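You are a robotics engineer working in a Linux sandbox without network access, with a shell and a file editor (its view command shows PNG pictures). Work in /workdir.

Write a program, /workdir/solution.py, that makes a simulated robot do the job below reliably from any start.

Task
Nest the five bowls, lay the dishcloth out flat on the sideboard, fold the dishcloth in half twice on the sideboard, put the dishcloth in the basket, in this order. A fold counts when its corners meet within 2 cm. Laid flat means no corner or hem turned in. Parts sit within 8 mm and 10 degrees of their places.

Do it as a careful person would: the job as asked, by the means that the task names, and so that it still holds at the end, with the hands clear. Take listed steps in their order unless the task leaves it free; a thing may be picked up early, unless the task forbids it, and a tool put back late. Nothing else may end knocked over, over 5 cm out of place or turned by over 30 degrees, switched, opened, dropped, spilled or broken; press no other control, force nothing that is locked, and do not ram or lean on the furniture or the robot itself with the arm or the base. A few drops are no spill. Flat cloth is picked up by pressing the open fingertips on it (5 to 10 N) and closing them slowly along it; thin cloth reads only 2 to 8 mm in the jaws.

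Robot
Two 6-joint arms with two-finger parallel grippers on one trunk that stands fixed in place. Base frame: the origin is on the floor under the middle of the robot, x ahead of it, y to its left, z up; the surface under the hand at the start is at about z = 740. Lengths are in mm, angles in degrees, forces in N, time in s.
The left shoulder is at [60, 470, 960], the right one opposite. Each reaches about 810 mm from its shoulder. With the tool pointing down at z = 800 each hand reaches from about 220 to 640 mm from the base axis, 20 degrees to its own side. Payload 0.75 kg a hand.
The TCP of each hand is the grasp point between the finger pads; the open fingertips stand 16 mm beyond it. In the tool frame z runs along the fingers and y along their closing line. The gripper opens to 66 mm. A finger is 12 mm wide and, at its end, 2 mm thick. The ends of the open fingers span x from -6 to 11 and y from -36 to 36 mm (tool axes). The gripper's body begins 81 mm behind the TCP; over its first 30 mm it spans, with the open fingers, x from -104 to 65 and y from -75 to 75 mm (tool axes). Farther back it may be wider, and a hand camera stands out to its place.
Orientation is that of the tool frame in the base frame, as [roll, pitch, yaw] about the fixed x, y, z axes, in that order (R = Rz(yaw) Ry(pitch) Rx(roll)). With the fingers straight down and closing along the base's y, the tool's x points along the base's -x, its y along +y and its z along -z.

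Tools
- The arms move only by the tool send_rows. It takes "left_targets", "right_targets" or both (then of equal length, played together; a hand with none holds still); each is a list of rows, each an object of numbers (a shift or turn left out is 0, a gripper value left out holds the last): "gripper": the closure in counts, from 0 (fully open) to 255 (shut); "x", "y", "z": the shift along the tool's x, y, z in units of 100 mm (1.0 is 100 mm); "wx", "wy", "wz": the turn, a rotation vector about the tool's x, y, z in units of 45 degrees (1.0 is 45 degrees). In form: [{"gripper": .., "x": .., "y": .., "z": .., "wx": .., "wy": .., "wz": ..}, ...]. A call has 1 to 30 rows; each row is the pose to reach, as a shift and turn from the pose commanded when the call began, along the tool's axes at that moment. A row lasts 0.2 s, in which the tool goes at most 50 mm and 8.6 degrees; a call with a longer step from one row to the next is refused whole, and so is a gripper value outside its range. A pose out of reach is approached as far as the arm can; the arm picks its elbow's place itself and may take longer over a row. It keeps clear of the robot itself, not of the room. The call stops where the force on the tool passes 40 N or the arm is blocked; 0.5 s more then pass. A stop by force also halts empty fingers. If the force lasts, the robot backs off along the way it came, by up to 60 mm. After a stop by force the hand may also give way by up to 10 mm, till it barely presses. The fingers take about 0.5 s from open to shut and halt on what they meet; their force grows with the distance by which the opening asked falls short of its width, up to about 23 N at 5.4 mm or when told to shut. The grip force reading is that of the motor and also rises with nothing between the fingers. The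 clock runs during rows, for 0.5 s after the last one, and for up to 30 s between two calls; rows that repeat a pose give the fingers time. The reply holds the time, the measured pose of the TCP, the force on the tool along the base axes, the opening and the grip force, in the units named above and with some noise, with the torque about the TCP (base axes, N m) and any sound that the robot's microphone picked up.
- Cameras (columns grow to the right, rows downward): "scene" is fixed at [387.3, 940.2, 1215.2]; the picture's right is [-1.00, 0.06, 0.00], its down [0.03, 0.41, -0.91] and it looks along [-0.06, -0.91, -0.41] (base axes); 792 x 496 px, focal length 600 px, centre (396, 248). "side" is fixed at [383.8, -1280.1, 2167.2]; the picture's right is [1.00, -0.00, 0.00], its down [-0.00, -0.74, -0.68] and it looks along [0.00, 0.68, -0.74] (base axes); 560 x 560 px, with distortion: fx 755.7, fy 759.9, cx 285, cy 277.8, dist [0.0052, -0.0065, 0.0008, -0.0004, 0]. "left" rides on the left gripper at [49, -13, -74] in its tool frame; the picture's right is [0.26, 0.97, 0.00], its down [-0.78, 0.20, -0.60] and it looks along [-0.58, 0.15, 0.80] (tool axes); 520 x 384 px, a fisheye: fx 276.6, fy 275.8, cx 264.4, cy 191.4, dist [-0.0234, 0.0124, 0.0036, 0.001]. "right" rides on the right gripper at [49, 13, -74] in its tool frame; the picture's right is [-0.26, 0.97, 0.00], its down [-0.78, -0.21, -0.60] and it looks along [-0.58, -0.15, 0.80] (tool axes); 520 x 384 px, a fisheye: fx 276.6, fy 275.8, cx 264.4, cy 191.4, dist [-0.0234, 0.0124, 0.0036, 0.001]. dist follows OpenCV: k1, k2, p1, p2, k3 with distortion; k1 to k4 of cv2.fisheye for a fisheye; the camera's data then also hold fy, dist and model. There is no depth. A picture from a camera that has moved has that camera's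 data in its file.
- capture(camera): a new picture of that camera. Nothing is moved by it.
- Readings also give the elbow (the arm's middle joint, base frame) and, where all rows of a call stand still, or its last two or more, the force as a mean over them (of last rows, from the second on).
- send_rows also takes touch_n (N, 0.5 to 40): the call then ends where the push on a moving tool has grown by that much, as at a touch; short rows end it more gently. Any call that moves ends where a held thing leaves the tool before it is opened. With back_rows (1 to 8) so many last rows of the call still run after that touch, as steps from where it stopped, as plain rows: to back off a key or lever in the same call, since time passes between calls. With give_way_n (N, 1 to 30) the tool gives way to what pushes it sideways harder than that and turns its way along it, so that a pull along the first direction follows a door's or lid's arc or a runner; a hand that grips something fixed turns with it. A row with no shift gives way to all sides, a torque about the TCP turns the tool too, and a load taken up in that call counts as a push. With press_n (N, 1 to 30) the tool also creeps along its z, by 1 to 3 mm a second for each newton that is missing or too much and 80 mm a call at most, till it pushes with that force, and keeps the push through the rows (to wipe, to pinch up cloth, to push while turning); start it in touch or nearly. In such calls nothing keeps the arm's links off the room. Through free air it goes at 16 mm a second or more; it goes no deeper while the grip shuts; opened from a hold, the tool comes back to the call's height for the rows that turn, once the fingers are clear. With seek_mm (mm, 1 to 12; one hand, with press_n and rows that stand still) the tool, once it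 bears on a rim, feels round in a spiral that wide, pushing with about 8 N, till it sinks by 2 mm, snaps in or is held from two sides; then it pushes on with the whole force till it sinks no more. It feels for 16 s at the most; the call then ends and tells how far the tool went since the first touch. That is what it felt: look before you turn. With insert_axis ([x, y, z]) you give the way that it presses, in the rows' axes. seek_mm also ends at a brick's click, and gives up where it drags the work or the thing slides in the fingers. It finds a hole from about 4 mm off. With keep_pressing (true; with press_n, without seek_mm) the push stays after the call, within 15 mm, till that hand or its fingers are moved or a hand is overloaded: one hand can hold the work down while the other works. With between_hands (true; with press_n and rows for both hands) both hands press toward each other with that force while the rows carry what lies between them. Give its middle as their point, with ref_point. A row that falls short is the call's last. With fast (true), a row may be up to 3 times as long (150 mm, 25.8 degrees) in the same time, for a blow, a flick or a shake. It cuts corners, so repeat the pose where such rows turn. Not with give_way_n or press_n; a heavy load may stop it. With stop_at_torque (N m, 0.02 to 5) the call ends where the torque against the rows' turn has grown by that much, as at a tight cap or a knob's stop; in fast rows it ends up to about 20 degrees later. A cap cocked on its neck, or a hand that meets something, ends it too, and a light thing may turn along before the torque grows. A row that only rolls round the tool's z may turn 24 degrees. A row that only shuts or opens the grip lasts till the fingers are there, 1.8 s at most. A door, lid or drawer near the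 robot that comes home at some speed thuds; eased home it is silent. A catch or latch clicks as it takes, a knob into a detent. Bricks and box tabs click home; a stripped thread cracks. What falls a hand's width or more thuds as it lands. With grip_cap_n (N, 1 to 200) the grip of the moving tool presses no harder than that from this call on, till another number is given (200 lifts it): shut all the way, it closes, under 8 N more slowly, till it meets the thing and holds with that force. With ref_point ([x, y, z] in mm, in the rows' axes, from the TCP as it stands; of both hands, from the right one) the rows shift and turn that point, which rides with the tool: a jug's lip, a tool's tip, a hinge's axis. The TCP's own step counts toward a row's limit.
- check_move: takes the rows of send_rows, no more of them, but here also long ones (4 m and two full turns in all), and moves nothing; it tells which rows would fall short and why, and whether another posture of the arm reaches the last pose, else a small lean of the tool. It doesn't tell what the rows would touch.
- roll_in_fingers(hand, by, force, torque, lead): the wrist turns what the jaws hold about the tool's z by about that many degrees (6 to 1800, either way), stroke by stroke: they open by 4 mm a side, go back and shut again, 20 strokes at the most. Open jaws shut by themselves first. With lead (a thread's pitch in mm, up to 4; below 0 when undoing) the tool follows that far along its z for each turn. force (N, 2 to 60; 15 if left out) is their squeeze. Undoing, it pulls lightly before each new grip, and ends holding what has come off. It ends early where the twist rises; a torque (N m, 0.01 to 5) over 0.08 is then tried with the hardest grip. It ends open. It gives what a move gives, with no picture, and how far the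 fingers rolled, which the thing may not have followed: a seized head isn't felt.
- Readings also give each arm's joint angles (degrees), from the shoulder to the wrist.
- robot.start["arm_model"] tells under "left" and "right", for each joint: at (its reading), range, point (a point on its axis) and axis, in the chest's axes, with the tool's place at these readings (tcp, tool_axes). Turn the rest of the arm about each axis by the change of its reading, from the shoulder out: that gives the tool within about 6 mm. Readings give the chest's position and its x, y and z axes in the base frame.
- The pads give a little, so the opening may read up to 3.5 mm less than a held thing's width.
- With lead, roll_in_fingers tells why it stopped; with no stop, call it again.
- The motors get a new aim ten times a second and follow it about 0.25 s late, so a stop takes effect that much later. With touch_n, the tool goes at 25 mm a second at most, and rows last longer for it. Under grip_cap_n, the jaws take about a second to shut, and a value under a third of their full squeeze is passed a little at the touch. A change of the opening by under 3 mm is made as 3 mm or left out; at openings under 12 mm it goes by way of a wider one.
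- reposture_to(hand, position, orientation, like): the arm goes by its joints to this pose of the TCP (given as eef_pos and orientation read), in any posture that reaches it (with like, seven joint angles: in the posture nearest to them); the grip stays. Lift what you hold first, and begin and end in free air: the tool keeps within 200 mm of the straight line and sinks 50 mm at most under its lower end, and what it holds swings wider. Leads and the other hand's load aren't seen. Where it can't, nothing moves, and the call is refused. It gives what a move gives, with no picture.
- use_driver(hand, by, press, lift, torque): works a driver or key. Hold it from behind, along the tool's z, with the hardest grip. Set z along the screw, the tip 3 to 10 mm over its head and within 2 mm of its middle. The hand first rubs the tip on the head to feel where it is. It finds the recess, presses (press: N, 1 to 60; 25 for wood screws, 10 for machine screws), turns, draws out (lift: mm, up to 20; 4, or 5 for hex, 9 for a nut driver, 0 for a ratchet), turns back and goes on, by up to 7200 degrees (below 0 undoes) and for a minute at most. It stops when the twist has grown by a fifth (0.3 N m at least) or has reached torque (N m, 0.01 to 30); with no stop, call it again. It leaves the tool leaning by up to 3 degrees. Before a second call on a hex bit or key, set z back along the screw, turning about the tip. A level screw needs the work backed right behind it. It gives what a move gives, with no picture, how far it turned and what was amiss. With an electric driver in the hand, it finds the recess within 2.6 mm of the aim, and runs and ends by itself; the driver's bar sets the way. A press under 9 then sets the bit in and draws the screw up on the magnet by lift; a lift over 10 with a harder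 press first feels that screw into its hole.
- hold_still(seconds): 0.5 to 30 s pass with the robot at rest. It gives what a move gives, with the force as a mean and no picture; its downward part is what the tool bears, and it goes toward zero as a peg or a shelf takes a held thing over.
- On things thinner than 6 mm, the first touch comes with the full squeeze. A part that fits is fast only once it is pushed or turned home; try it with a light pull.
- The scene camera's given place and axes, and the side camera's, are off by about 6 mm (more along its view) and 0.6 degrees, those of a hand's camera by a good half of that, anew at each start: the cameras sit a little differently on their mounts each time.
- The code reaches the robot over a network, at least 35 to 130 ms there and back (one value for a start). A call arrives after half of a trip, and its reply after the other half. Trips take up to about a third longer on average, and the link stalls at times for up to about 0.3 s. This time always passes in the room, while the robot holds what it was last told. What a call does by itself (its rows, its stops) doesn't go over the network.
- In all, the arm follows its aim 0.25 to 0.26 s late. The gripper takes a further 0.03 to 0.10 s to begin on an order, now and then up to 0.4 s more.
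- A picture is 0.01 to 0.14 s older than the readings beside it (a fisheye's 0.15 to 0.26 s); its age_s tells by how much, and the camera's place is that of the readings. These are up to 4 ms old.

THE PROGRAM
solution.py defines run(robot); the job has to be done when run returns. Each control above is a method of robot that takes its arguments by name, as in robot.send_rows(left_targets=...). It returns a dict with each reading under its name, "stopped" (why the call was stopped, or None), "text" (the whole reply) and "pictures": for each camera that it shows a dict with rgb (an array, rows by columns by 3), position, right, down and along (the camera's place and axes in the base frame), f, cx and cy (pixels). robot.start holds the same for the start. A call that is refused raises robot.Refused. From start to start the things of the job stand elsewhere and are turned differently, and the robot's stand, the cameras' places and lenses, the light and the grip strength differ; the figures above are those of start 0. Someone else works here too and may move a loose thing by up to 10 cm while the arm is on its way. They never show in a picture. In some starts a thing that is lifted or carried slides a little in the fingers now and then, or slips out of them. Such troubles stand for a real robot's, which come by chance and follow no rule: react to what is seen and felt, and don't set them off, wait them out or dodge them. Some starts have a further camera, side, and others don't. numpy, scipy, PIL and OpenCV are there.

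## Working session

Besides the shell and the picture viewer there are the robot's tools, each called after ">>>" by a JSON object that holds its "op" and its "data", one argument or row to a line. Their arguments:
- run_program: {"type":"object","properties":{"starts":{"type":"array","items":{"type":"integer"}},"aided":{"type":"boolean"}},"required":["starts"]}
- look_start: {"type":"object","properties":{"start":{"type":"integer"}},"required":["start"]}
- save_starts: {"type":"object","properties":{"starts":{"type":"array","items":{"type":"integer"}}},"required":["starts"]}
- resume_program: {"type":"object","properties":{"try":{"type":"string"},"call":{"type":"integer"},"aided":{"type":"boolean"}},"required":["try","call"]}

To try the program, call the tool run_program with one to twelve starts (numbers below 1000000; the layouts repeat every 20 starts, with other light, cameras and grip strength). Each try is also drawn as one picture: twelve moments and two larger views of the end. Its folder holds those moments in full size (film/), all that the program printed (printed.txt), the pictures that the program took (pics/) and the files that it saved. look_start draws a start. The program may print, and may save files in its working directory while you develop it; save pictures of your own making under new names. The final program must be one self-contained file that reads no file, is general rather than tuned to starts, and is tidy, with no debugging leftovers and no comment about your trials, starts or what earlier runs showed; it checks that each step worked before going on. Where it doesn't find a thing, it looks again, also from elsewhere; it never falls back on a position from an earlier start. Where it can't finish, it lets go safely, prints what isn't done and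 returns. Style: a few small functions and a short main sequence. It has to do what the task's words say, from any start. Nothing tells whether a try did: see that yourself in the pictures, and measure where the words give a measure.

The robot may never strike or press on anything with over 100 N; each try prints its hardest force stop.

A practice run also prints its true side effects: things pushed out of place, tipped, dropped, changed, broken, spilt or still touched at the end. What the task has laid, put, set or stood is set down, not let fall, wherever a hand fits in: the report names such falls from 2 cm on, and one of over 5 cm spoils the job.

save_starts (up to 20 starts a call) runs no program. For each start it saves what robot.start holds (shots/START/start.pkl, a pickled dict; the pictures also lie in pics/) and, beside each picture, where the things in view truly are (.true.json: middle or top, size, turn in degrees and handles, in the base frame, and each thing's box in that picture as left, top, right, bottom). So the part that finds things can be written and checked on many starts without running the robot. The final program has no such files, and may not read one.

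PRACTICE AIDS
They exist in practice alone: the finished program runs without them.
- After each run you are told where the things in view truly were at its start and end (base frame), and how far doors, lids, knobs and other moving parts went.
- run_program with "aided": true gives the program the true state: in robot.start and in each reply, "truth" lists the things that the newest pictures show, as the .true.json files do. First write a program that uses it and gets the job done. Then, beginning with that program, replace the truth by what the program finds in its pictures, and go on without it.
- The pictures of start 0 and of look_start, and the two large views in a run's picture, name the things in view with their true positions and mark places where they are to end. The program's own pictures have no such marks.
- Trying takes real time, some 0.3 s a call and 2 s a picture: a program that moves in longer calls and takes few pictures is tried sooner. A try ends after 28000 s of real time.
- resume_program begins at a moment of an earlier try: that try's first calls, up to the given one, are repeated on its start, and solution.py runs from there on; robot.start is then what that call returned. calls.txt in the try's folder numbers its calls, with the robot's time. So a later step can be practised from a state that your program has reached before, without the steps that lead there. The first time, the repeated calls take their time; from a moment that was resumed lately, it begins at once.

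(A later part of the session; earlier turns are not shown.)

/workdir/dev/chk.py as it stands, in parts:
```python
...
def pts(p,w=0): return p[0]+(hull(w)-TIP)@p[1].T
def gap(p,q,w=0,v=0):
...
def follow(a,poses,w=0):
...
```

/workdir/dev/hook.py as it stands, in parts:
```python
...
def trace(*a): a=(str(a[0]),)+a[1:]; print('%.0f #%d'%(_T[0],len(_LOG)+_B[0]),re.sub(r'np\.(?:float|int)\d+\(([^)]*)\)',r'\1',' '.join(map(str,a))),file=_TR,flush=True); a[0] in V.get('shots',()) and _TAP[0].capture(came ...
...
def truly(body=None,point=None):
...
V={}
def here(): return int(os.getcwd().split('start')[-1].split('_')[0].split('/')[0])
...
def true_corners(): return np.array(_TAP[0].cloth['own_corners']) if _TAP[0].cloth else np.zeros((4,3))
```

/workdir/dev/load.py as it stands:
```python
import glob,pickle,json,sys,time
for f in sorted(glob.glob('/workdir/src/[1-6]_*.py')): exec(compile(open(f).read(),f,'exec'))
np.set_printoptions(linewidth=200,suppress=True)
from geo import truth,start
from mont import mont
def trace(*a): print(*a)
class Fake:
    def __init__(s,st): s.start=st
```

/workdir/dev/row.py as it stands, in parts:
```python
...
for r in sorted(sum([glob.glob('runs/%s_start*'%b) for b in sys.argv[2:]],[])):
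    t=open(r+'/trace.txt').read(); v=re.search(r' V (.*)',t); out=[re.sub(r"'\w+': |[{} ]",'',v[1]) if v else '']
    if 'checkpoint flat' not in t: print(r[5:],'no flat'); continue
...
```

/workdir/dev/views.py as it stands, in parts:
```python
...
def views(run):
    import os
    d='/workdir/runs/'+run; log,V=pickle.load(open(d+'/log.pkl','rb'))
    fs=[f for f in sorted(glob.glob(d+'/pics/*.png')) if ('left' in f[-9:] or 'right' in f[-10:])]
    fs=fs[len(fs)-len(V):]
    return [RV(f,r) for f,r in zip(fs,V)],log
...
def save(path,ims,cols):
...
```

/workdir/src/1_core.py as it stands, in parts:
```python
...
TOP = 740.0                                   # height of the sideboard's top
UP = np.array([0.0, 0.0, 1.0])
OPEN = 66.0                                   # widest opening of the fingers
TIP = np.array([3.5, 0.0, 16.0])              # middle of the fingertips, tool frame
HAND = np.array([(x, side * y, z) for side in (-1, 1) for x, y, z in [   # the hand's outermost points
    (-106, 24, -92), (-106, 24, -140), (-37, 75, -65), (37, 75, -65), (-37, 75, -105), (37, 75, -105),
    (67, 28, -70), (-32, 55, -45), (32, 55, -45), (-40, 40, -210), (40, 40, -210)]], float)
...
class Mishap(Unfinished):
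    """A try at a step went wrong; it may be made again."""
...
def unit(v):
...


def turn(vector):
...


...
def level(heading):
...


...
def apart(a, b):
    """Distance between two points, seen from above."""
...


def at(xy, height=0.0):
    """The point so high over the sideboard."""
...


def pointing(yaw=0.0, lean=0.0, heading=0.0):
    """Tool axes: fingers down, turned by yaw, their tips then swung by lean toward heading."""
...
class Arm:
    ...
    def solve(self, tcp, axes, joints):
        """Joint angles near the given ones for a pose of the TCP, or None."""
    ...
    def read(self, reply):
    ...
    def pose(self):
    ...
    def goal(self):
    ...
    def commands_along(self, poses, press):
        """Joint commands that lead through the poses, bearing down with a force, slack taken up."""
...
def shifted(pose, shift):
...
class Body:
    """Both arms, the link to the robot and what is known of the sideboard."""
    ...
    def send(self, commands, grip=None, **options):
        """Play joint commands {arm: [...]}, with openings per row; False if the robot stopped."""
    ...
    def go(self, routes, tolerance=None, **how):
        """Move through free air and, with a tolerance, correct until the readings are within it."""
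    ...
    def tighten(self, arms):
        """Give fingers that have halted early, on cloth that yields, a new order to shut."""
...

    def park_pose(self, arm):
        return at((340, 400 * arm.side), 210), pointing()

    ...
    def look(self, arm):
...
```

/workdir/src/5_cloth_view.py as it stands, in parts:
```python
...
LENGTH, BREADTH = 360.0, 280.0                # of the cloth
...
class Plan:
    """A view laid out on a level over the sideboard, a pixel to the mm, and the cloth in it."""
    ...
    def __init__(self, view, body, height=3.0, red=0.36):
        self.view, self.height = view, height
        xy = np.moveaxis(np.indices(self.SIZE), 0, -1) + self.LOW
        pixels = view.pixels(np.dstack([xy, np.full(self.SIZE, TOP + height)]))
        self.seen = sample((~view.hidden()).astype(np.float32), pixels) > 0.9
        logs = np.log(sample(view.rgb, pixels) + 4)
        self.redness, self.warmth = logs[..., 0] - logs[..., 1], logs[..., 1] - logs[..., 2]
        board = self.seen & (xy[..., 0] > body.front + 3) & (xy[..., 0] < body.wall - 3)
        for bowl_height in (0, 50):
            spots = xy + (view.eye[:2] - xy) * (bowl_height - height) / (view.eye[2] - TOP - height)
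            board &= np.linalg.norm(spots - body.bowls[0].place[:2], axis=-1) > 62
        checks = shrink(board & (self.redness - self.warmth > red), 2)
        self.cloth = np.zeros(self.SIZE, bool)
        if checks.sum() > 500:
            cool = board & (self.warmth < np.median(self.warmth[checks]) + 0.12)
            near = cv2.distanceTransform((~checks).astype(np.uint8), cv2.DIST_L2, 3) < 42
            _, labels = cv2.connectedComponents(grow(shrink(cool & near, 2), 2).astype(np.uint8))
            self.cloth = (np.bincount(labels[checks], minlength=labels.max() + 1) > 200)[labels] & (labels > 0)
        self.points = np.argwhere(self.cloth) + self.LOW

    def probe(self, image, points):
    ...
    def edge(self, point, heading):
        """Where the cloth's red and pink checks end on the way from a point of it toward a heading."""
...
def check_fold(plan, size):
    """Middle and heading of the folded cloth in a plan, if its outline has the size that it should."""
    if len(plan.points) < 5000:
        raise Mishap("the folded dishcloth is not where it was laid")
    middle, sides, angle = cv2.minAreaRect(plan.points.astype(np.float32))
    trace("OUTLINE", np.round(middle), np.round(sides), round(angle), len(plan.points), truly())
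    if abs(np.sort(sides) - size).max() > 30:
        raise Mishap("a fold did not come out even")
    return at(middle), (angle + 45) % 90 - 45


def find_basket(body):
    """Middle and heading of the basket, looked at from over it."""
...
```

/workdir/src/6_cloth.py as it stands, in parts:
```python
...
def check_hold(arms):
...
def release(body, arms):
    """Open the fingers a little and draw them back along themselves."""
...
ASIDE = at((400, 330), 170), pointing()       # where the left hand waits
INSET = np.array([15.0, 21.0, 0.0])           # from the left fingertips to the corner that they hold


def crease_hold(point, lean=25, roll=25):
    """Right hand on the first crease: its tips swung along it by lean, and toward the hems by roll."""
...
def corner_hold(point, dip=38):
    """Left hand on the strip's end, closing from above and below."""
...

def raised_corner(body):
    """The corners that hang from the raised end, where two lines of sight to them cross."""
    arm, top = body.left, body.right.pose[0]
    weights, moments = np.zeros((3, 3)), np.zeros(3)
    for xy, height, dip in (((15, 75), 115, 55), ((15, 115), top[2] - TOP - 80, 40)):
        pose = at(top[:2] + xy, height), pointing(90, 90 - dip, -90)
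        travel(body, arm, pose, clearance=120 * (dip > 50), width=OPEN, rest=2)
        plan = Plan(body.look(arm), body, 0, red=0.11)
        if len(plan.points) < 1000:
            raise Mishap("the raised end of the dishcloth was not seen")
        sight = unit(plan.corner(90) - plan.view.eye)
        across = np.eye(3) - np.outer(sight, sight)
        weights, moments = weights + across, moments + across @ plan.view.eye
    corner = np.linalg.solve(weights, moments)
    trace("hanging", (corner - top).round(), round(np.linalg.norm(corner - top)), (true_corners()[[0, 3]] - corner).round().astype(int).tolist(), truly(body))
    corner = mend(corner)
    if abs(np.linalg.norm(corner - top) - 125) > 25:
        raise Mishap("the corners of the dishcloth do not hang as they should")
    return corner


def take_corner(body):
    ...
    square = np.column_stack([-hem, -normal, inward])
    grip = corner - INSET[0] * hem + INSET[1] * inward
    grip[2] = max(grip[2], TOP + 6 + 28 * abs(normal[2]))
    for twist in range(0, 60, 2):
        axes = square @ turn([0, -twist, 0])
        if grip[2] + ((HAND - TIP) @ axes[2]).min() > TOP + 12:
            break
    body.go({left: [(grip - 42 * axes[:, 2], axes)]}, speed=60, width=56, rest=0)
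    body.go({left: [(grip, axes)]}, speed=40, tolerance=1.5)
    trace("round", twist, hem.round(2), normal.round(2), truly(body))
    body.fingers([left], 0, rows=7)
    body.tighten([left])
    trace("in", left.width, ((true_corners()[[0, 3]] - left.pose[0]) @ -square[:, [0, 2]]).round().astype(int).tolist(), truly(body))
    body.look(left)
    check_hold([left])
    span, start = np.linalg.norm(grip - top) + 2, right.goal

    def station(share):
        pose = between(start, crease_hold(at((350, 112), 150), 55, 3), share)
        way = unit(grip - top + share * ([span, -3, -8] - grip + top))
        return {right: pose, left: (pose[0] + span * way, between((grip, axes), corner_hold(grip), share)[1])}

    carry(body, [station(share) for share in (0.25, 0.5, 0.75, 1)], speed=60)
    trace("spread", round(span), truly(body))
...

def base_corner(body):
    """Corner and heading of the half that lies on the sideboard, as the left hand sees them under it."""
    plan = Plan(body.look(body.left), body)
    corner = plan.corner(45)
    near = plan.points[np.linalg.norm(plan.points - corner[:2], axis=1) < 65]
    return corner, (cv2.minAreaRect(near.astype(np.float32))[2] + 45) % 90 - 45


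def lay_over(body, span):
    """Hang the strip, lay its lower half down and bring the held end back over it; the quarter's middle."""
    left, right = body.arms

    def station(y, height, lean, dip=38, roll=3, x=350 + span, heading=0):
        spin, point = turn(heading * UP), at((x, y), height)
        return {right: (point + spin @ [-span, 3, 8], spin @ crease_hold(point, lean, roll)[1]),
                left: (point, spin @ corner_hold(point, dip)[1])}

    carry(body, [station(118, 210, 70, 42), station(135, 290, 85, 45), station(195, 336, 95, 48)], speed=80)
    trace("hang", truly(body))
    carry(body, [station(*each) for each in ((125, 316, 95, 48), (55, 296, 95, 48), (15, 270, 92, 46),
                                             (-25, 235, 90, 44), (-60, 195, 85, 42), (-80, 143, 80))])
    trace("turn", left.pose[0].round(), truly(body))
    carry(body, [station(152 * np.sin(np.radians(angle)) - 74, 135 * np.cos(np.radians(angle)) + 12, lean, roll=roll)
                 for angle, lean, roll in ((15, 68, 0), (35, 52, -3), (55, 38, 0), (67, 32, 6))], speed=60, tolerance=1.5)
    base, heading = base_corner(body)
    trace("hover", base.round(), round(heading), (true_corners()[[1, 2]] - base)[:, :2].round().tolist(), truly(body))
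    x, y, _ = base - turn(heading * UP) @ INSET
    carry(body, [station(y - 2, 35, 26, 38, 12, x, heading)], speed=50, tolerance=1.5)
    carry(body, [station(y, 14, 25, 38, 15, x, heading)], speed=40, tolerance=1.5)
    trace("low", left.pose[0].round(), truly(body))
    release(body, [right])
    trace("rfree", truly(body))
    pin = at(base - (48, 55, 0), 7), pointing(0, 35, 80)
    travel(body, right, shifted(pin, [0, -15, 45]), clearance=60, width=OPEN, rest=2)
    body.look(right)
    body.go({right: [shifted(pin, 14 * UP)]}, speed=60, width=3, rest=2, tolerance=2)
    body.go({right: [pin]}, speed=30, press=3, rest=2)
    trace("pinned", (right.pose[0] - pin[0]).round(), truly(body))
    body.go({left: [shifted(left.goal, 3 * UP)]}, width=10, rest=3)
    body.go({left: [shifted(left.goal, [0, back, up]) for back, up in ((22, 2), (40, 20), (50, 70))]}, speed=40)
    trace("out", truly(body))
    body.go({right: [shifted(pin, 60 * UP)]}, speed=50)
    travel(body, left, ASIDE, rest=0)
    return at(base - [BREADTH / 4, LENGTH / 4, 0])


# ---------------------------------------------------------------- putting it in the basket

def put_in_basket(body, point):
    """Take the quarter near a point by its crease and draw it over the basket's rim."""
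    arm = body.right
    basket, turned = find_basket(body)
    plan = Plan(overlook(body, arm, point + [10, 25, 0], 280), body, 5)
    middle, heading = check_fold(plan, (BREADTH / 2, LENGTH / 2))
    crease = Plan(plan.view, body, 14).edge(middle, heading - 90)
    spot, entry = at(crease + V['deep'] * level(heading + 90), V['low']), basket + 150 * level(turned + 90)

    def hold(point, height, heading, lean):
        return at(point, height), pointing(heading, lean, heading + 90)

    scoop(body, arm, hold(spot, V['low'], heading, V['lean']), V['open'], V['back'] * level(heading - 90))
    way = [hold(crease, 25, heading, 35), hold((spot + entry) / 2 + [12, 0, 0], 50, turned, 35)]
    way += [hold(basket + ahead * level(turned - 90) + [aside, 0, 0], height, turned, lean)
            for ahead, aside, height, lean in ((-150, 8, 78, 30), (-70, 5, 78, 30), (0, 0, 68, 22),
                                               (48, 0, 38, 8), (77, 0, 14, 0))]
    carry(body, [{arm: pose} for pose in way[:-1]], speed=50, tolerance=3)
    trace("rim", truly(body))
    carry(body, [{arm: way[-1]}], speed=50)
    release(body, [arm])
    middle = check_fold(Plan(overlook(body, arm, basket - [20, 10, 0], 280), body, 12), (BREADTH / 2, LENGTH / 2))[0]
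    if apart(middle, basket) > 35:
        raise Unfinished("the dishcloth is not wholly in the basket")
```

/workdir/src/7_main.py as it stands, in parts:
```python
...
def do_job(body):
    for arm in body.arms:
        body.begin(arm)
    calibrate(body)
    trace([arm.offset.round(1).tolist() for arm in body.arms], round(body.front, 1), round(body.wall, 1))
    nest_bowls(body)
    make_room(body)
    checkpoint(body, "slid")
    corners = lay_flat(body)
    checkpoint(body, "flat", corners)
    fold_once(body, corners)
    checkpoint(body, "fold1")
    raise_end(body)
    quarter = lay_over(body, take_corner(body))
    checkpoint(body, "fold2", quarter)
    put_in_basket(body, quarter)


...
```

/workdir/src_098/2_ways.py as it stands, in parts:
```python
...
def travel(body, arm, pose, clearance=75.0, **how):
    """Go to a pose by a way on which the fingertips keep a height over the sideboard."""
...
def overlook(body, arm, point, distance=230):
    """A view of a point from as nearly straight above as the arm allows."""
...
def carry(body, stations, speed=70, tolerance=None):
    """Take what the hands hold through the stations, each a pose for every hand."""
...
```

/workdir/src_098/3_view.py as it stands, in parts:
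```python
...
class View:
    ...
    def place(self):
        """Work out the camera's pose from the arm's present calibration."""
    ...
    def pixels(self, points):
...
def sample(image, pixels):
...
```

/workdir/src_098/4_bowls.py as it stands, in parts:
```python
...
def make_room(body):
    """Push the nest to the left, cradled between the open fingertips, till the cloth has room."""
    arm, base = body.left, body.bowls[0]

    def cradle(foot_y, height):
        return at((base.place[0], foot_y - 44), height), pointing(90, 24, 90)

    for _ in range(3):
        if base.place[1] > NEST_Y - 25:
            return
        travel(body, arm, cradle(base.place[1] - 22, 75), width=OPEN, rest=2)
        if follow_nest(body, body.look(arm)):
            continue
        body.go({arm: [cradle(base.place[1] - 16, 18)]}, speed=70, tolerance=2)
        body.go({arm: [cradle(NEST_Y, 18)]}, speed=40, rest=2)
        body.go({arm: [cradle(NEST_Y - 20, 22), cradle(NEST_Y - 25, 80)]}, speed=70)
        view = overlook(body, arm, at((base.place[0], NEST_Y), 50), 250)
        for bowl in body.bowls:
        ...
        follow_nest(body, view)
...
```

View /workdir/v/a.jpg

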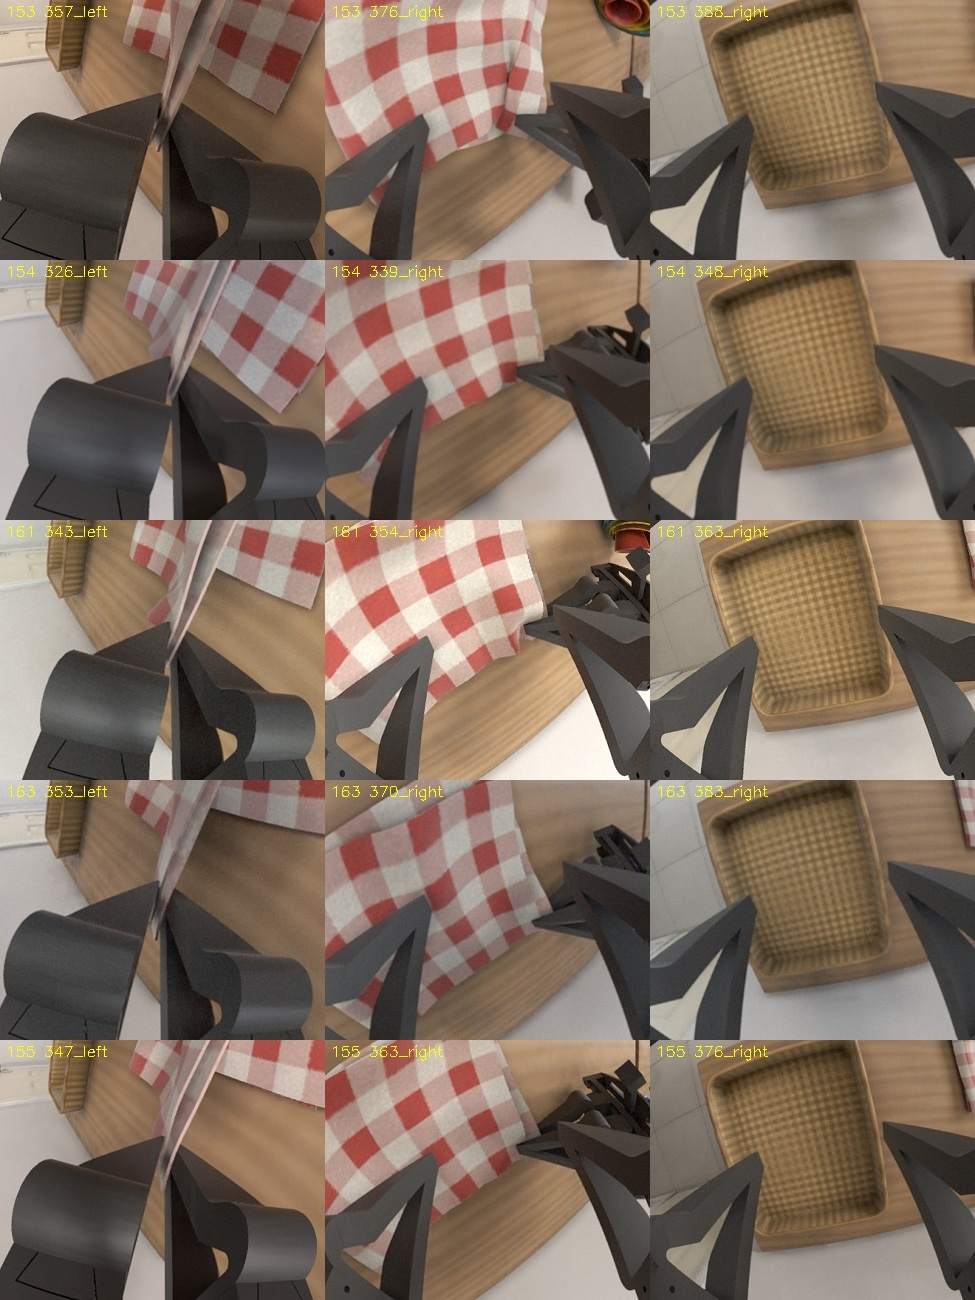

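```bash
cd /workdir && cat > dev/t22.py <<'E'
from views import *
import re
class B: front=250.7; wall=642.6
class W: place=np.array([340.,320,740])
B.bowls=[W]
ims=[]
for run in sys.argv[1:]:
    d='/workdir/runs/'+run; t=open(d+'/trace.txt').read(); m=re.search(r'#(\d+) hover \[(.*?)\] (\S+) (\[\[.*?\]\])',t)
    V_,log=views(run); v=[v for v in V_ if v.rec[0]==int(m[1])][0]
    est=np.array(m[2].split(),float); T=est[:2]+np.array(eval(m[4]))
    p=Plan(v,B); x0,y0=int(T[0][0])-90,int(T[0][1])-90
    xy=np.moveaxis(np.mgrid[0:120:0.5,0:120:0.5],0,-1)+[x0,y0]
    im=sample(v.raw.astype(np.float32),v.pixels(np.dstack([xy,np.full(xy.shape[:2],743.)]))).astype(np.uint8).copy()
    mk=p.probe(p.cloth,xy)>0.5
    cv2.drawContours(im,cv2.findContours(mk.astype(np.uint8),0,1)[0],-1,(0,255,0),1)
    for q,c in ((T[0],(0,0,255)),(T[1],(0,255,255)),(est[:2],(255,255,0))): cv2.circle(im,(int(2*(q[1]-y0)),int(2*(q[0]-x0))),3,c,1)
    cv2.putText(im,run[:3]+run[-4:],(3,14),0,0.45,(255,255,255),1); ims.append(im)
save('/workdir/v/a.jpg',ims,4)
E
cd dev && python3 t22.py 099_start153 099_start154 099_start155 099_start161 099_start163 095_start126 095_start127 095_start131 097_start134 095_start123 095_start124 095_start129
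```

```text
(no output)
```

View /workdir/v/a.jpg

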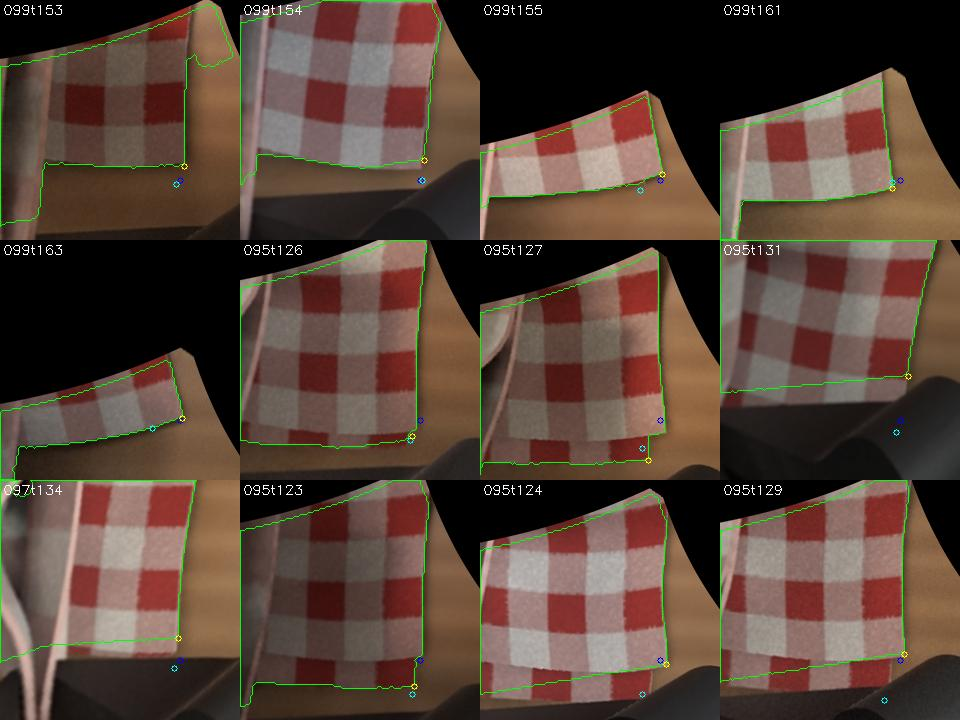

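```bash
cd /workdir && cat > dev/bk.py <<'E'
# head - base offset (x,y) through the basket step
import re,glob,sys,numpy as np
for r in sorted(sum([glob.glob('runs/%s_start*'%b) for b in sys.argv[1:]],[])):
    t=open(r+'/trace.txt').read()
    if 'checkpoint fold2' not in t: continue
    t=t[t.index('checkpoint fold2'):]; out=[]
    for l in t.split('\n'):
        m=re.search(r'SPREAD (\S+) at (\[.*?\]) (\[\[.*\]\])',l)
        if not m: continue
        C=np.array(eval(m[3])); k=l.split()[1 if l.startswith('check') else 2]; o=(C[0]+C[3]-C[1]-C[2])/2; g=C[3]-C[0]
        e=re.search(r'OUTLINE \[(.*?)\] \[.*?\] (\S+)',l); w=re.search(r'scooped (\S+)',l)
        out.append('%s%s %d,%d(%d,%d)'%(k[:2],'[%s a%s]'%(','.join(x.rstrip('.') for x in e[1].split()),(int(e[2])+45)%90-45) if e else '[%s]'%w[1] if w else '',o[0],o[1],g[0],g[1]) if not(e and len(out)==1) else '[%s a%s]'%(','.join(x.rstrip('.') for x in e[1].split()),(int(e[2])+45)%90-45))
        last=m[1]
    print(r[5:8],r[-3:],*out,last)
E
python3 dev/bk.py 094 095 096 097 098 099 | awk 'NF>7' | cut -c1-190
```

```text
094 122 fo 2,11(2,-6) [404,31 a2] sc[6.5] 2,11(2,-7) 16.0
095 120 fo -10,19(-2,-2) [409,27 a-1] sc[4.6] -10,18(-2,-2) ri -8,18(-5,-2) OU[442,-368 a1] -9,16(-4,-2) 34.0
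095 121 fo -6,16(-1,-3) [401,31 a0] sc[3.8] -6,15(0,-5) ri 0,10(-2,-3) OU[440,-380 a0] 0,12(-2,-4) 26.3
095 123 fo 12,7(0,-6) [404,31 a-2] sc[4.4] 11,8(0,-8) ri 15,0(-1,-8) OU[437,-370 a-3] 15,0(-1,-8) 24.2
095 124 fo 3,17(-2,-3) [409,40 a0] sc[4.7] 3,14(-3,-6) ri 6,9(-4,-5) OU[444,-365 a-4] 6,7(-2,-5) 17.5
095 126 fo 3,10(1,-6) [410,28 a0] sc[4.0] 0,5(0,-16) ri 2,2(-6,-18) OU[444,-381 a-7] 3,2(-5,-18) 18.9
095 127 fo 11,4(0,-6) [403,27 a-1] sc[8.7] 11,2(-1,-10) ri 12,-2(-2,-15) OU[452,-379 a-4] 12,-2(-2,-17) 22.9
095 128 fo 12,6(6,-1) [410,16 a1] sc[3.8] 12,7(6,-1) ri 18,4(6,-4) OU[439,-372 a3] 18,6(6,-2) 63.7
095 129 fo -3,12(0,-5) [410,33 a0] sc[3.8] -1,8(3,-11) ri 5,4(0,-12) OU[448,-372 a-11] 5,3(0,-12) 19.3
095 130 fo 6,-2(2,-2) [390,26 a-1] sc[8.9] 7,-3(3,-3) ri 5,-4(0,-16) OU[439,-362 a0] 5,-7(0,-16) 39.0
095 131 fo -22,12(0,18) [412,45 a-3] sc[7.6] -21,11(0,17) ri -22,15(6,-11) OU[427,-365 a3] -22,18(6,-16) 37.5
095 134 fo 11,4(4,-6) [412,19 a-1] sc[3.3] 11,4(4,-6) ri 17,5(-2,-6) OU[434,-367 a1] 18,6(-2,-6) 50.6
096 120 fo 6,9(2,-7) [402,16 a-2] sc[7.5] 7,9(2,-8) ri 6,7(-2,-6) OU[438,-364 a2] 6,8(-2,-6) 35.1
096 122 fo 6,0(2,-6) [396,24 a-2] sc[10.1] 6,0(2,-7) ri 4,-1(-1,-11) OU[444,-373 a-8] 5,0(-1,-11) 30.7
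096 126 fo 14,4(1,-4) [406,25 a-2] sc[4.2] 14,2(1,-8) ri 17,-2(-2,-10) OU[444,-374 a-3] 17,-1(-1,-10) 26.3
096 128 fo -30,14(8,-10) [426,47 a-6] sc[4.8] -30,12(10,-13) ri -20,2(15,-18) OU[435,-380 a0] -20,1(15,-17) 34.9
097 129 fo -15,46(7,-4) [404,-3 a-3] sc[4.3] -16,48(8,-4) ri 8,38(0,-3) OU[440,-364 a-2] 5,46(2,-9) 68.3
097 130 fo 3,12(-2,0) [420,-4 a-7] sc[2.7] 3,12(-2,-2) ri 6,10(12,-6) OU[437,-363 a2] 6,23(10,-21) 36.4
097 133 fo 15,4(8,-12) [393,-7 a3] sc[4.0] 15,6(8,-12) ri 26,17(6,-16) OU[431,-366 a-1] 26,23(6,-22) 47.2
097 134 fo -2,9(0,0) [426,8 a2] sc[2.3] -2,9(1,0) ri 3,8(2,8) OU[444,-361 a-6] 2,7(1,6) 12.4
097 135 fo -12,24(12,0) [414,19 a-1] sc[3.6] -10,22(14,-1) ri 3,15(15,-4) OU[438,-360 a1] 1,22(15,-11) 30.1
097 138 fo 7,22(4,-10) [400,0 a4] sc[3.3] 9,21(6,-11) ri 22,8(10,-13) OU[438,-343 a8] 18,12(14,-3) 45.1
097 139 fo 15,18(0,-3) [409,4 a-4] sc[2.4] 16,14(-1,-2) ri 14,13(4,-6) OU[442,-353 a0] 12,22(4,-18) 39.5
098 140 fo -1,18(3,-6) [389,32 a26] sc[3.7] -1,19(3,-6) ri 10,4(-3,-5) OU[437,-365 a-1] 10,5(-2,-5) 16.1
098 142 fo -11,25(-7,-3) [406,22 a-5] sc[4.1] -10,25(-7,-3) ri -17,29(-10,-3) OU[432,-372 a-3] -17,30(-11,-4) 51.1
098 143 fo -2,4(2,-4) [405,16 a0] sc[4.2] -2,4(1,-4) ri 5,3(0,-1) OU[433,-377 a-1] 5,5(0,-1) 14.5
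098 144 fo 16,1(6,4) [378,16 a11] sc[3.5] 16,0(6,4) ri 21,-26(6,5) OU[438,-373 a2] 22,-25(6,5) 46.9
098 146 fo -20,15(0,-5) [408,5 a-2] sc[0.0] -20,16(0,-4) 32.4
098 147 fo 10,4(3,-7) [396,18 a4] sc[8.6] 11,4(3,-7) ri 9,5(-1,-8) OU[437,-377 a5] 9,5(-2,-7) 36.5
098 149 fo 20,4(4,-4) [407,18 a12] sc[3.8] 21,1(6,-10) ri 20,-6(2,-14) OU[433,-376 a4] 20,-5(3,-14) 37.2
098 150 fo 12,27(1,-9) [403,20 a1] sc[2.6] 12,28(0,-8) ri 19,3(2,-15) OU[437,-356 a3] 17,19(7,-25) 42.8
098 151 fo -6,3(2,-6) [406,24 a18] sc[2.1] -1,2(5,-8) ri 1,-3(7,-12) OU[435,-349 a2] 2,-9(10,-28) 30.5
099 153 fo 0,45(-4,-10) [391,64 a-10] sc[9.9] 0,45(-4,-11) ri -10,27(-2,-6) OU[435,-353 a-2] -10,40(-1,-20) 52.8
099 154 fo -10,12(2,-4) [420,38 a0] sc[9.6] -17,8(1,-12) ri -24,11(0,-15) OU[429,-367 a-2] -24,12(0,-16) 31.2
099 155 fo -1,6(7,-18) [362,17 a11] sc[0.0] -1,6(7,-18) 21.2
099 161 fo -2,8(0,-4) [379,22 a2] sc[3.2] -2,5(2,-10) ri -4,2(-2,-20) OU[440,-375 a-2] -2,2(-1,-22) 22.2
```

```bash
cd /workdir && grep -n "def pin_grip" -A22 dev/xv.py | cut -c1-200; grep -h "" runs/070_start123/trace.txt | tail -n 12 | cut -c1-220; ls runs/068*; tail -n 12 runs/068*/trace.txt | cut -c1-200; sed -n '/^FINGER_HULL/,+3p' src/3_view.py; grep -n "^NEST_Y" src/*.py
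```

```text
38:def pin_grip(body,edge,n=0,depth=32,width=52,roll=3,force=5):
39-    R=body.right; d=level(n)[:2]; edge=np.array(edge,float)
40-    A=cpose(edge+d*(width/2-depth),7,n,roll); B=cpose(edge+d*(5-depth),8,n,roll)
41-    travel(body,R,shifted(A,45*UP),clearance=70,width=width)
42-    body.go({R:[shifted(A,18*UP)]},speed=60,tolerance=1.5); free=R.load
43-    body.go({R:[shifted(A,4*UP)]},speed=40,rest=0)
44-    body.go({R:[A]},press=force*0.6,rest=2); body.look(R); rel4(body,'pinned'); st(body,R.load-free,[R])
45-    ks=np.linspace(0,1,7)[1:]
46-    commands,R.aim,R.lead=R.commands_along([between(A,B,k) for k in ks]+[B],force*0.6)
47-    body.send({R:commands},list(width-ks*(width-10))+[0]); st(body,R.load-free,[R]); rel4(body,'closed')
48-    body.fingers([R],0,rows=2); st(body,'shut',[R]); body.look(R); scene(body); rel4(body,'shut')
49-    return R.width>1
50-def basket_c(body,n=0,B=(440,-355),C=(330,-110),high=70):
51-    R=body.right; p=R.pose[0][:2]; C=np.array(C,float); total=-90-n
52-    def arc(k,h): return cpose(C+turn(k*total*UP)[:2,:2]@(p-C),h,n+k*total,10)
53-    body.go({R:[arc(0.08,20),arc(0.25,35),arc(0.5,50)]},speed=50,rest=0); rel4(body,'half'); scene(body)
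54-    body.go({R:[arc(0.75,high),arc(1,high+8)]},speed=50,rest=0); rel4(body,'turned'); scene(body)
55-    body.go({R:[cpose((B[0],B[1]+70),high+8,-90,10),cpose((B[0],B[1]),high-10,-90,10)]},speed=50,rest=0); rel4(body,'rim'); scene(body)
56-    body.go({R:[cpose((B[0],B[1]-45),35,-90,5),cpose((B[0],B[1]-66),16,-90,0)]},speed=50,rest=2); rel4(body,'low'); scene(body); st(body,'',[R])
57-    body.fingers([R],18); body.go({R:[shifted(R.goal,-65*R.goal[1][:,2])]},speed=60,rest=0); rel4(body,'released')
58-    overlook(body,R,at(B),280); scene(body); trace(cloth_truth(body)['corners'])
402 #281 shut [2.8, 2.8] | GAPS [4, -4, 1] [2, 0, 2] NL [477, 115, 741] NR [478, -204, 741] top 768 open 0.46
407 #284 !! send_rows left hand out of reach, approached as far as the arm can: row 5 (row 5: the arm would meet the other arm; short by 8.0 mm and 1.0 degrees)
418 #291 hang | SPREAD 25.4 at [228, -59, 776] [[4, -2, -6], [-1, 8, -3], [-13, 2, 2], [10, -7, 8]] top 955 open 0.08
427 #297 low [[-5.9, -5.9, 4.7], [1.0, -0.3, 4.8]] | SPREAD 15.2 at [285, -75, 744] [[-5, -2, 0], [-3, 3, 1], [0, -5, 2], [9, 3, -3]] top 775 open 0.24
430 #300 checkpoint fold2 | SPREAD 14.2 at [286, -75, 744] [[-5, -2, 0], [-4, 3, 1], [0, -5, 2], [8, 3, -3]] top 771 open 0.27
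434 #302 basket (array([ 437., -356.,  740.]), 0)
441 #305 QUARTER [365.  -5.] [198. 146.] 3 25052 | SPREAD 14.2 at [286, -75, 744] [[-5, -2, 0], [-4, 3, 1], [0, -5, 2], [8, 3, -3]] top 771 open 0.27
441 #306 crease [451. -15. 740.] 12.4
453 #313 !! send_rows stopped in row 6 (right hand): the held thing left the tool; the commanded pose is now the measured one
454 #314 shut 3.6 | SPREAD 24.7 at [294, -90, 744] [[-10, -1, 0], [-8, 4, 1], [12, -9, 1], [6, 5, -3]] top 773 open 0.25
472 #325 low [0.8 2.2 3.5] | SPREAD 33.4 at [370, -275, 746] [[2, 9, 0], [6, 5, 2], [-17, -17, 0], [9, 4, -2]] top 777 open 0.26
479 #330 QUARTER [ 437. -351.] [154. 183.] 7 22687 | SPREAD 30.5 at [370, -274, 746] [[2, 8, 1], [6, 5, 2], [-16, -14, -1], [10, 2, -1]] top 771 open 0.28
calls.txt
cmd.pkl
film
film.png
log.pkl
pics
printed.txt
scooped.pkl
solution.py
trace.txt
403 #268 9.47416453796703 ('r', [429.3, -13.4, 754.6], [5.2, 1.0, 6.6], [9.8, 7.8, 2.6], 6.2)
403 #268 closed spread 18.0 mean [284. -69. 744.] [[-7, 2, 0], [-4, 6, 0], [4, -10, 2], [7, 3, -2]] 776.0 0.26
404 #269 shut ('r', [427.5, -12.3, 756.7], [3.4, 2.1, 8.7], [7.6, 7.2, 5.0], 4.9)
404 #271 shut spread 17.1 mean [284. -69. 744.] [[-7, 2, 0], [-4, 5, 0], [4, -10, 2], [7, 3, -2]] 776.0 0.26
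404 #271 checkpoint scooped
407 #272 half spread 16.9 mean [329. -80. 744.] [[-4, 5, 0], [1, 6, 0], [-4, -10, 2], [7, -2, -2]] 806.0 0.24
411 #274 turned spread 16.7 mean [ 358. -110.  744.] [[1, 6, 0], [5, 4, 0], [-10, -4, 2], [4, -6, -2]] 840.0 0.21
415 #276 rim spread 19.5 mean [ 368. -238.  790.] [[0, 4, 0], [6, 2, 1], [-10, -8, 2], [6, 2, -3]] 823.0 0.23
418 #278 low spread 18.5 mean [ 378. -289.  747.] [[0, 4, 0], [5, 1, 1], [-11, -6, 2], [6, 0, -2]] 781.0 0.25
418 #279  ('r', [446.7, -420.2, 764.9], [6.7, 0.8, 8.9], [-1.0, 0.9, 7.7], 3.5)
421 #281 released spread 17.2 mean [ 378. -288.  747.] [[0, 4, 0], [5, 0, 1], [-11, -5, 2], [5, 0, -2]] 774.0 0.27
423 #284 [[367.0, -293.0, 749.0], [388.0, -459.0, 759.0], [525.0, -436.0, 764.0], [502.0, -263.0, 754.0]]
FINGER_HULL = np.array([[10, -1, 16], [-2, -1, 16], [10, 3, 16], [23, 18, -40], [30, 22, -50],
                        [30, -1, -50], [-17, -1, -55], [-12, 0, -80], [10, 30, -75]], float)


src/4_bowls.py:7:NEST_Y = 320.0                                # with the nest this far left, the cloth can be spread
```

```bash
cd /workdir && python3 - <<'E'
p='src/6_cloth.py'; s=open(p).read()
a=s.index('def raised_corner'); b=s.index('    body.go({left: [(grip, axes)]}, speed=40')
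s=s[:a]+'''def corner_sight(body, pose, clearance):
    """Eye and line of sight from a pose to the corners that hang from the raised end."""
    travel(body, body.left, pose, clearance, width=OPEN, rest=2)
    plan = Plan(body.look(body.left), body, 0, red=0.11)
    if len(plan.points) < 500:
        raise Mishap("the raised end of the dishcloth was not seen")
    return plan.view.eye, unit(plan.corner(90) - plan.view.eye)


def raised_corner(body):
    """Where the hanging corners are: roughly a hem's length from the right hand, then by a second sight."""
    top = body.right.pose[0]
    sights = [corner_sight(body, (at(top[:2] + (25, 62), 115), pointing(90, 35, -90)), 120)]
    eye, sight = sights[0]
    nearest = eye + sight * ((top - eye) @ sight)
    rough = nearest + sight * np.sqrt(max(129 ** 2 - np.sum((nearest - top) ** 2), 0))
    poses = [(rough + axes @ [8, 0, -55], axes) for axes in (pointing(90, lean, -100) for lean in range(50, 20, -3))]
    sights.append(corner_sight(body, next((pose for pose in poses if body.clears(pose)), poses[-1]), 0))
    weights, moments = 0.05 * np.eye(3), 0.05 * rough
    for eye, sight in sights:
        across = np.eye(3) - np.outer(sight, sight)
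        weights, moments = weights + across, moments + across @ eye
    corner = np.linalg.solve(weights, moments)
    trace("hanging", (corner - top).round(), (rough - corner).round(), (true_corners()[[0, 3]] - corner).round().astype(int).tolist(), truly(body))
    corner = mend(corner)
    if abs(np.linalg.norm(corner - top) - 129) > 22:
        raise Mishap("the corners of the dishcloth do not hang as they should")
    return corner


def take_corner(body):
    """Take the hanging corners by their faces and spread the end level between the hands; its span."""
    left, right = body.arms
    top, corner = right.goal[0], raised_corner(body)
    hem = unit(corner - top - [0, 18, 0])
    normal = unit(np.cross(level(-90), hem))
    inward = np.cross(hem, normal)
    square = np.column_stack([-hem, -normal, inward])
    grip = corner - V['inset'] * hem + 21 * inward
    grip[2] = max(grip[2], TOP + 6 + 28 * abs(normal[2]))
    for twist in range(0, 60, 2):
        axes = square @ turn([0, -twist, 0])
        if body.clears((grip, axes)) and body.clears((grip - 42 * axes[:, 2], axes)):
            break
    body.go({left: [(grip - 42 * axes[:, 2], axes)]}, speed=60, width=56, rest=0)
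'''+s[b:]
s=s.replace('''INSET = np.array([15.0, 21.0, 0.0])           # from the left fingertips to the corner that they hold
''','')
s=s.replace("np.linalg.norm(grip - top) + 2, right.goal","np.linalg.norm(left.pose[0] - right.pose[0]) + 2, right.goal")
a=s.index('def base_corner'); b=s.index('# ---------------------------------------------------------------- putting it')
s=s[:a]+'''def lay_over(body, span):
    """Hang the strip, lay its lower half down and bring the held end back over it; the corner's place."""
    left, right = body.arms

    def station(y, height, lean, dip=38, roll=3, x=350 + span, slack=0):
        point = at((x, y), height)
        return {right: crease_hold(point + [slack - span, 3, 8], lean, roll), left: corner_hold(point, dip)}

    carry(body, [station(118, 210, 70, 42), station(135, 290, 85, 45), station(195, 336, 95, 48)], speed=80)
    trace("hang", truly(body))
    carry(body, [station(*each) for each in ((125, 316, 95, 48), (55, 296, 95, 48), (15, 270, 92, 46),
                                             (-25, 235, 90, 44), (-60, 195, 85, 42), (-80, 143, 80))])
    trace("turn", left.pose[0].round(), truly(body))
    x = 490
    carry(body, [station(*each, slack=4) for each in ((-35, 142, 68, 38, 0), (13, 123, 52, 38, -3),
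                                                      (50, 89, 38, 38, 0, x - 5))], speed=60)
    for _ in range(3):
        carry(body, [station(64, 68, 32, 38, 6, x, 4)], speed=60, tolerance=1.5)
        base = Plan(body.look(left), body).corner(45)
        trace("hover", x, base.round(), (true_corners()[[1, 2]] - base)[:, :2].round().tolist(), truly(body))
        if abs(x - base[0] - 24) < 14:
            break
        x = np.clip(base[0] + 24, 430, 520)
    x, y, _ = base - [V['inset'], 28, 0]
    carry(body, [station(y, 35, 26, 38, 12, x, 4)], speed=50, tolerance=1.5)
    carry(body, [station(y, 14, 25, 38, 15, x, 4)], speed=40, tolerance=1.5)
    trace("low", left.pose[0].round(), truly(body))
    return base


def leave_quarter(body, corner):
    """Let go of the laid end, one hand holding it down for the other, and smooth its corner."""
    left, right = body.arms
    release(body, [right])
    body.go({left: [left.goal]}, tolerance=1.5)
    trace("rfree", truly(body))
    pin = at(corner - (52, 62, 0), 7), pointing(0, 35, 80)
    travel(body, right, shifted(pin, [0, -15, 45]), clearance=60, width=12, rest=0)
    body.go({right: [shifted(pin, 14 * UP)]}, speed=60, rest=2, tolerance=2)
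    body.go({right: [pin]}, speed=30, press=3, rest=2)
    trace("pinned", (right.pose[0] - pin[0]).round(), truly(body))
    body.go({left: [shifted(left.goal, 3 * UP)]}, width=10, rest=3)
    body.go({left: [shifted(left.goal, [0, back, up]) for back, up in ((22, 2), (40, 20), (45, 50))]}, speed=40)
    trace("out", truly(body))
    stroke = [(at(corner - (inside, inside + 3, 0), height), pointing(90, 35, -100))
              for inside, height in ((24, 60), (24, 15), (10, 13), (10, 6), (10, 60))]
    body.go({left: stroke[:2]}, speed=60, tolerance=1.5)
    body.go({left: stroke[2:3]}, speed=30, rest=0)
    body.go({left: stroke[3:4]}, speed=30, press=3, rest=2)
    body.go({left: stroke[4:]}, speed=60, rest=0)
    body.go({right: [shifted(pin, 60 * UP)]}, speed=50)
    trace("dabbed", truly(body))
    travel(body, left, ASIDE, rest=0)


'''+s[b:]
a=s.index('def put_in_basket'); b=s.index("    way = [hold(crease")
s=s[:a]+'''def shovel(body, arm, crease, heading):
    """Get the lower finger well under a crease that is held down behind, and close on all its layers."""
    axes = pointing(heading, 48, heading + 90)

    def lower_tip(depth, height, width):
        return at(crease + depth * level(heading + 90), height) + axes[:, 1] * np.sign(axes[2, 1]) * width / 2, axes

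    travel(body, arm, lower_tip(-22, 35, 44), clearance=70, width=44, rest=0)
    body.go({arm: [lower_tip(-14, 12, 44)]}, speed=60, tolerance=1.2)
    body.go({arm: [lower_tip(-14, 3, 44)]}, speed=30, tolerance=1.5)
    body.go({arm: [lower_tip(V['deep'], 3, 44)]}, speed=30, tolerance=1.5)
    body.look(arm)
    trace("nosed", (arm.pose[0] - arm.goal[0]).round(1), truly(body))
    if V['shovel']:
        body.go({arm: [lower_tip(V['deep'] + 7, 20, 44)]}, speed=30)
        body.look(arm)
        body.go({arm: [lower_tip(V['deep'] + 25, 4, 44)]}, speed=30, tolerance=1.5)
    body.look(arm)
    widths = np.linspace(44, 0, 7)[1:]
    depth = V['deep'] + 25 * V['shovel']
    commands, arm.aim, arm.lead = arm.commands_along([lower_tip(depth, 11 - width / 6, width) for width in widths], 0)
    body.send({arm: commands}, list(widths))
    body.tighten([arm])
    trace("scooped", arm.width, (arm.pose[0] - arm.goal[0]).round(1), truly(body))
    check_hold([arm])


def put_in_basket(body, point):
    """Take the quarter near a point by its crease and draw it over the basket's rim."""
    left, arm = body.arms
    basket, turned = find_basket(body)
    plan = Plan(overlook(body, arm, point + [10, 25, 0], 280), body, 5)
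    middle, heading = check_fold(plan, (BREADTH / 2, LENGTH / 2))
    crease = Plan(plan.view, body, 14).edge(middle, heading - 90)
    entry = basket + 150 * level(turned + 90)

    def hold(point, height, heading, lean):
        return at(point, height), pointing(heading, lean, heading + 90)

    travel(body, arm, hold(crease - 30 * level(heading + 90), 90, heading, 48), rest=0)
    pin = at(crease + 100 * level(heading + 90), 7), pointing(90 + heading, 35, heading - 90)
    travel(body, left, shifted(pin, 16 * UP), width=50, tolerance=2)
    body.go({left: [pin]}, speed=30, press=4, rest=2)
    shovel(body, arm, crease, heading)
    travel(body, left, ASIDE, rest=0)
    spot = arm.goal[0]
    deeper = apart(spot, crease) - 20
'''+s[b:]
s=s.replace("way = [hold(crease, 25, heading, 35),","way = [hold(spot - 20 * level(heading + 90), 25, heading, 40),").replace("(48, 0, 38, 8), (77, 0, 14, 0))","(48 - deeper, 0, 38, 12), (77 - deeper, 0, 14, V['last']))")
s=s.replace("basket - [20, 10, 0], 280), body, 12), (BREADTH / 2, LENGTH / 2))[0]","basket - [20, 10, 0], 280), body, 12), (BREADTH / 2, LENGTH / 2))[0]")
s=s.replace("if abs(np.sort(sides) - size).max() > 30:","XX")
open(p,'w').write(s)
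p='src/7_main.py'; s=open(p).read()
s=s.replace('''    quarter = lay_over(body, take_corner(body))
''','''    corner = lay_over(body, take_corner(body))
    leave_quarter(body, corner)
    quarter = at(corner - [BREADTH / 4, LENGTH / 4, 0])
''')
open(p,'w').write(s)
p='src/1_core.py'; s=open(p).read()
s=s.replace('''    def park_pose''','''    def clears(self, pose):
        """Whether the hand stays well over the sideboard and the nest of bowls."""
        points = pose[0] + (HAND - TIP) @ pose[1].T
        near = np.linalg.norm((points - self.bowls[0].place)[:, :2], axis=1) < 80
        return (points[:, 2] > TOP + 10 + 50 * near).all()

    def park_pose''')
open(p,'w').write(s)
p='src/4_bowls.py'; s=open(p).read()
s=s.replace('NEST_Y = 320.0 ','NEST_Y = 368.0 ').replace('NEST_Y - 25:','NEST_Y - 18:'); open(p,'w').write(s)
p='src/5_cloth_view.py'; s=open(p).read()
s=s.replace('checks.sum() > 500','checks.sum() > 300').replace("abs(np.sort(sides) - size).max() > 30","abs(np.sort(sides) - size).max() > 45"); open(p,'w').write(s)
E
cat > dev/n25.py <<'E'
def vary(robot):
    k=here()
    V.update(lift=[(52,-28,122,42,-3),(48,-34,134,52,2)][k%2],inset=[15,25][k//2%2],shots=('round','rim'),shovel=int(k%3>0),deep=[22,10,14][k%3],last=[0,15][k//4%2])
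    trace('V',dict(lift=V['lift'][2],inset=V['inset'],deep=V['deep'],last=V['last']))
def mend(corner):
    T=true_corners()[[0,3]].mean(0)
    return corner if np.linalg.norm(T-corner)<11 or not T.any() else T
E
sh dev/build.sh n25.py; cat > dev/t23.py <<'E'
from chk import *
np.set_printoptions(suppress=True,linewidth=200,precision=2)
class B: pass
b=B(); b.bowls=[B()]; b.bowls[0].place=at((360,360)); cl=lambda p:Body.clears(b,p)
for top,rough in (((402,85,122),(440,144,20)),((400,82,134),(408,139,18))):
    top=at(top,top[2]); rough=at(rough,rough[2])
    p1=(at(top[:2] + (25, 62), 115), pointing(90, 35, -90))
    poses = [(rough + axes @ [8, 0, -55], axes) for axes in (pointing(90, lean, -100) for lean in range(50, 20, -3))]
    i=[cl(p) for p in poses].index(True); follow(L,[ASIDE,p1,poses[i]],66); print(i,gap(crease_hold(top,42,-3),p1,0,66),[ (unit(rough-(p[0]+p[1]@(np.array([49,-13,-74])-TIP))).round(2), np.degrees(np.arccos(unit(rough-(p[0]+p[1]@(np.array([49,-13,-74])-TIP)))@p[1]@[-.58,.15,.8])).round()) for p in (p1,poses[i])])
for cx in (420,495):
    corner=at((cx,112)); pin = at(corner - (52, 62, 0), 7), pointing(0, 35, 80)
    stroke = [(at(corner - (inside, inside + 3, 0), height), pointing(90, 35, -100)) for inside, height in ((24, 60), (24, 15), (10, 13))]
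    follow(L,[corner_hold(at((cx-15,129),67))]+stroke,10); print([gap(pin,s,12,10) for s in stroke],[cl(s) for s in stroke], gap(pin,corner_hold(at((cx-25,84),14)),12,0))
crease=at((415,-70)); heading=0; axes = pointing(heading, 48, heading + 90)
def lower_tip(depth, height, width): return at(crease + depth * level(heading + 90), height) + axes[:, 1] * np.sign(axes[2, 1]) * width / 2, axes
pin = at(crease + 100 * level(heading + 90), 7), pointing(90 + heading, 35, heading - 90)
S=[lower_tip(*x) for x in ((-22,35,44),(-14,3,44),(21,20,44),(39,4,44),(39,11,0))]; follow(R,S,44); follow(L,[ASIDE,pin],50); print([gap(s,pin,44,50) for s in S])
for s in S[:2]: print(pts(s,44)[pts(s,44)[:,1]<-215][:,2].min()-TOP)
follow(L,[corner_hold(at((520,64),68))]); follow(R,[crease_hold(at((420,67),76),32,6)])
E
cd dev; python3 t23.py
```

```text
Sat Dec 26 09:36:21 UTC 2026
l [400. 330. 170.] [ 21.   8. 107.   3.  65.  24.] step 0 low 187 x 334 510 slab None
l [427. 147. 115.] [ 27.  24. 103.  48.  44.  89.] step 7 low 122 x 352 502 slab 372
l [447. 178.  63.] [17. 37. 99. 64. 55. 68.] step 3 low 55 x 381 539 slab 382
1 (54, 298) [(array([ 0.  , -0.09, -1.  ]), np.float64(11.0)), (array([-0.22, -0.43, -0.88]), np.float64(16.0))]
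l [400. 330. 170.] [ 21.   8. 107.   3.  65.  24.] step 0 low 187 x 334 510 slab None
l [425. 144. 115.] [ 28.  24. 103.  48.  44.  89.] step 7 low 122 x 350 500 slab 370
l [415. 171.  63.] [ 21.  32. 106.  64.  50.  68.] step 2 low 62 x 348 506 slab 349
2 (56, 298) [(array([-0.15, -0.1 , -0.98]), np.float64(7.0)), (array([-0.21, -0.38, -0.9 ]), np.float64(16.0))]
l [405. 129.  67.] [ 25.  32. 111.  86.  45. -40.] step 0 low 58 x 338 514 slab 338
l [396.  85.  60.] [35. 34. 97. 52. 42. 92.] step 14 low 80 x 328 484 slab 328
l [396.  85.  15.] [35. 40. 97. 57. 39. 85.] step 1 low 35 x 328 484 slab 331
l [410.  99.  13.] [33. 41. 96. 56. 40. 84.] step 0 low 33 x 342 498 slab 345
[(26, 264), (9, 258), (24, 276)] [np.True_, np.True_, np.True_] (31, 296)
l [480. 129.  67.] [ 21.  41.  93.  75.  50. -28.] step 0 low 58 x 414 590 slab 414
l [471.  85.  60.] [30. 44. 78. 45. 52. 97.] step 13 low 80 x 403 559 slab 403
l [471.  85.  15.] [30. 49. 78. 48. 48. 93.] step 1 low 35 x 403 559 slab 406
l [485.  99.  13.] [28. 50. 76. 47. 50. 92.] step 0 low 33 x 417 573 slab 420
[(26, 264), (9, 258), (24, 276)] [np.True_, np.True_, np.True_] (31, 296)
r [415. -77.  51.] [ 32.  38. 101.  79.  40. -34.] step 0 low 45 x 348 524 slab 348
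r [415. -69.  19.] [ 33.  43.  99.  83.  38. -39.] step 1 low 13 x 348 524 slab 348
r [415. -34.  36.] [ 37.  43.  94.  79.  37. -30.] step 1 low 30 x 348 524 slab 348
r [415. -16.  20.] [ 39.  47.  90.  80.  36. -30.] step 0 low 14 x 348 524 slab 348
r [415. -31.  11.] [ 37.  47.  93.  82.  36. -34.] step 0 low 4 x 348 524 slab 348
l [400. 330. 170.] [ 21.   8. 107.   3.  65.  24.] step 0 low 196 x 334 510 slab None
l [415.  30.   7.] [41. 46. 88. 55. 32. 91.] step 9 low 19 x 340 490 slab 340
[(89, 358), (84, 350), (55, 314), (36, 297), (47, 312)]
76.57812761911987
116.12458353564432
l [520.  64.  68.] [ 26.  51.  73.  68.  50. -13.] step 0 low 59 x 454 630 slab 454
r [420.  67.  76.] [ 51.  49.  63.  23.  41. -54.] step 0 low 98 x 333 486 slab 333
```

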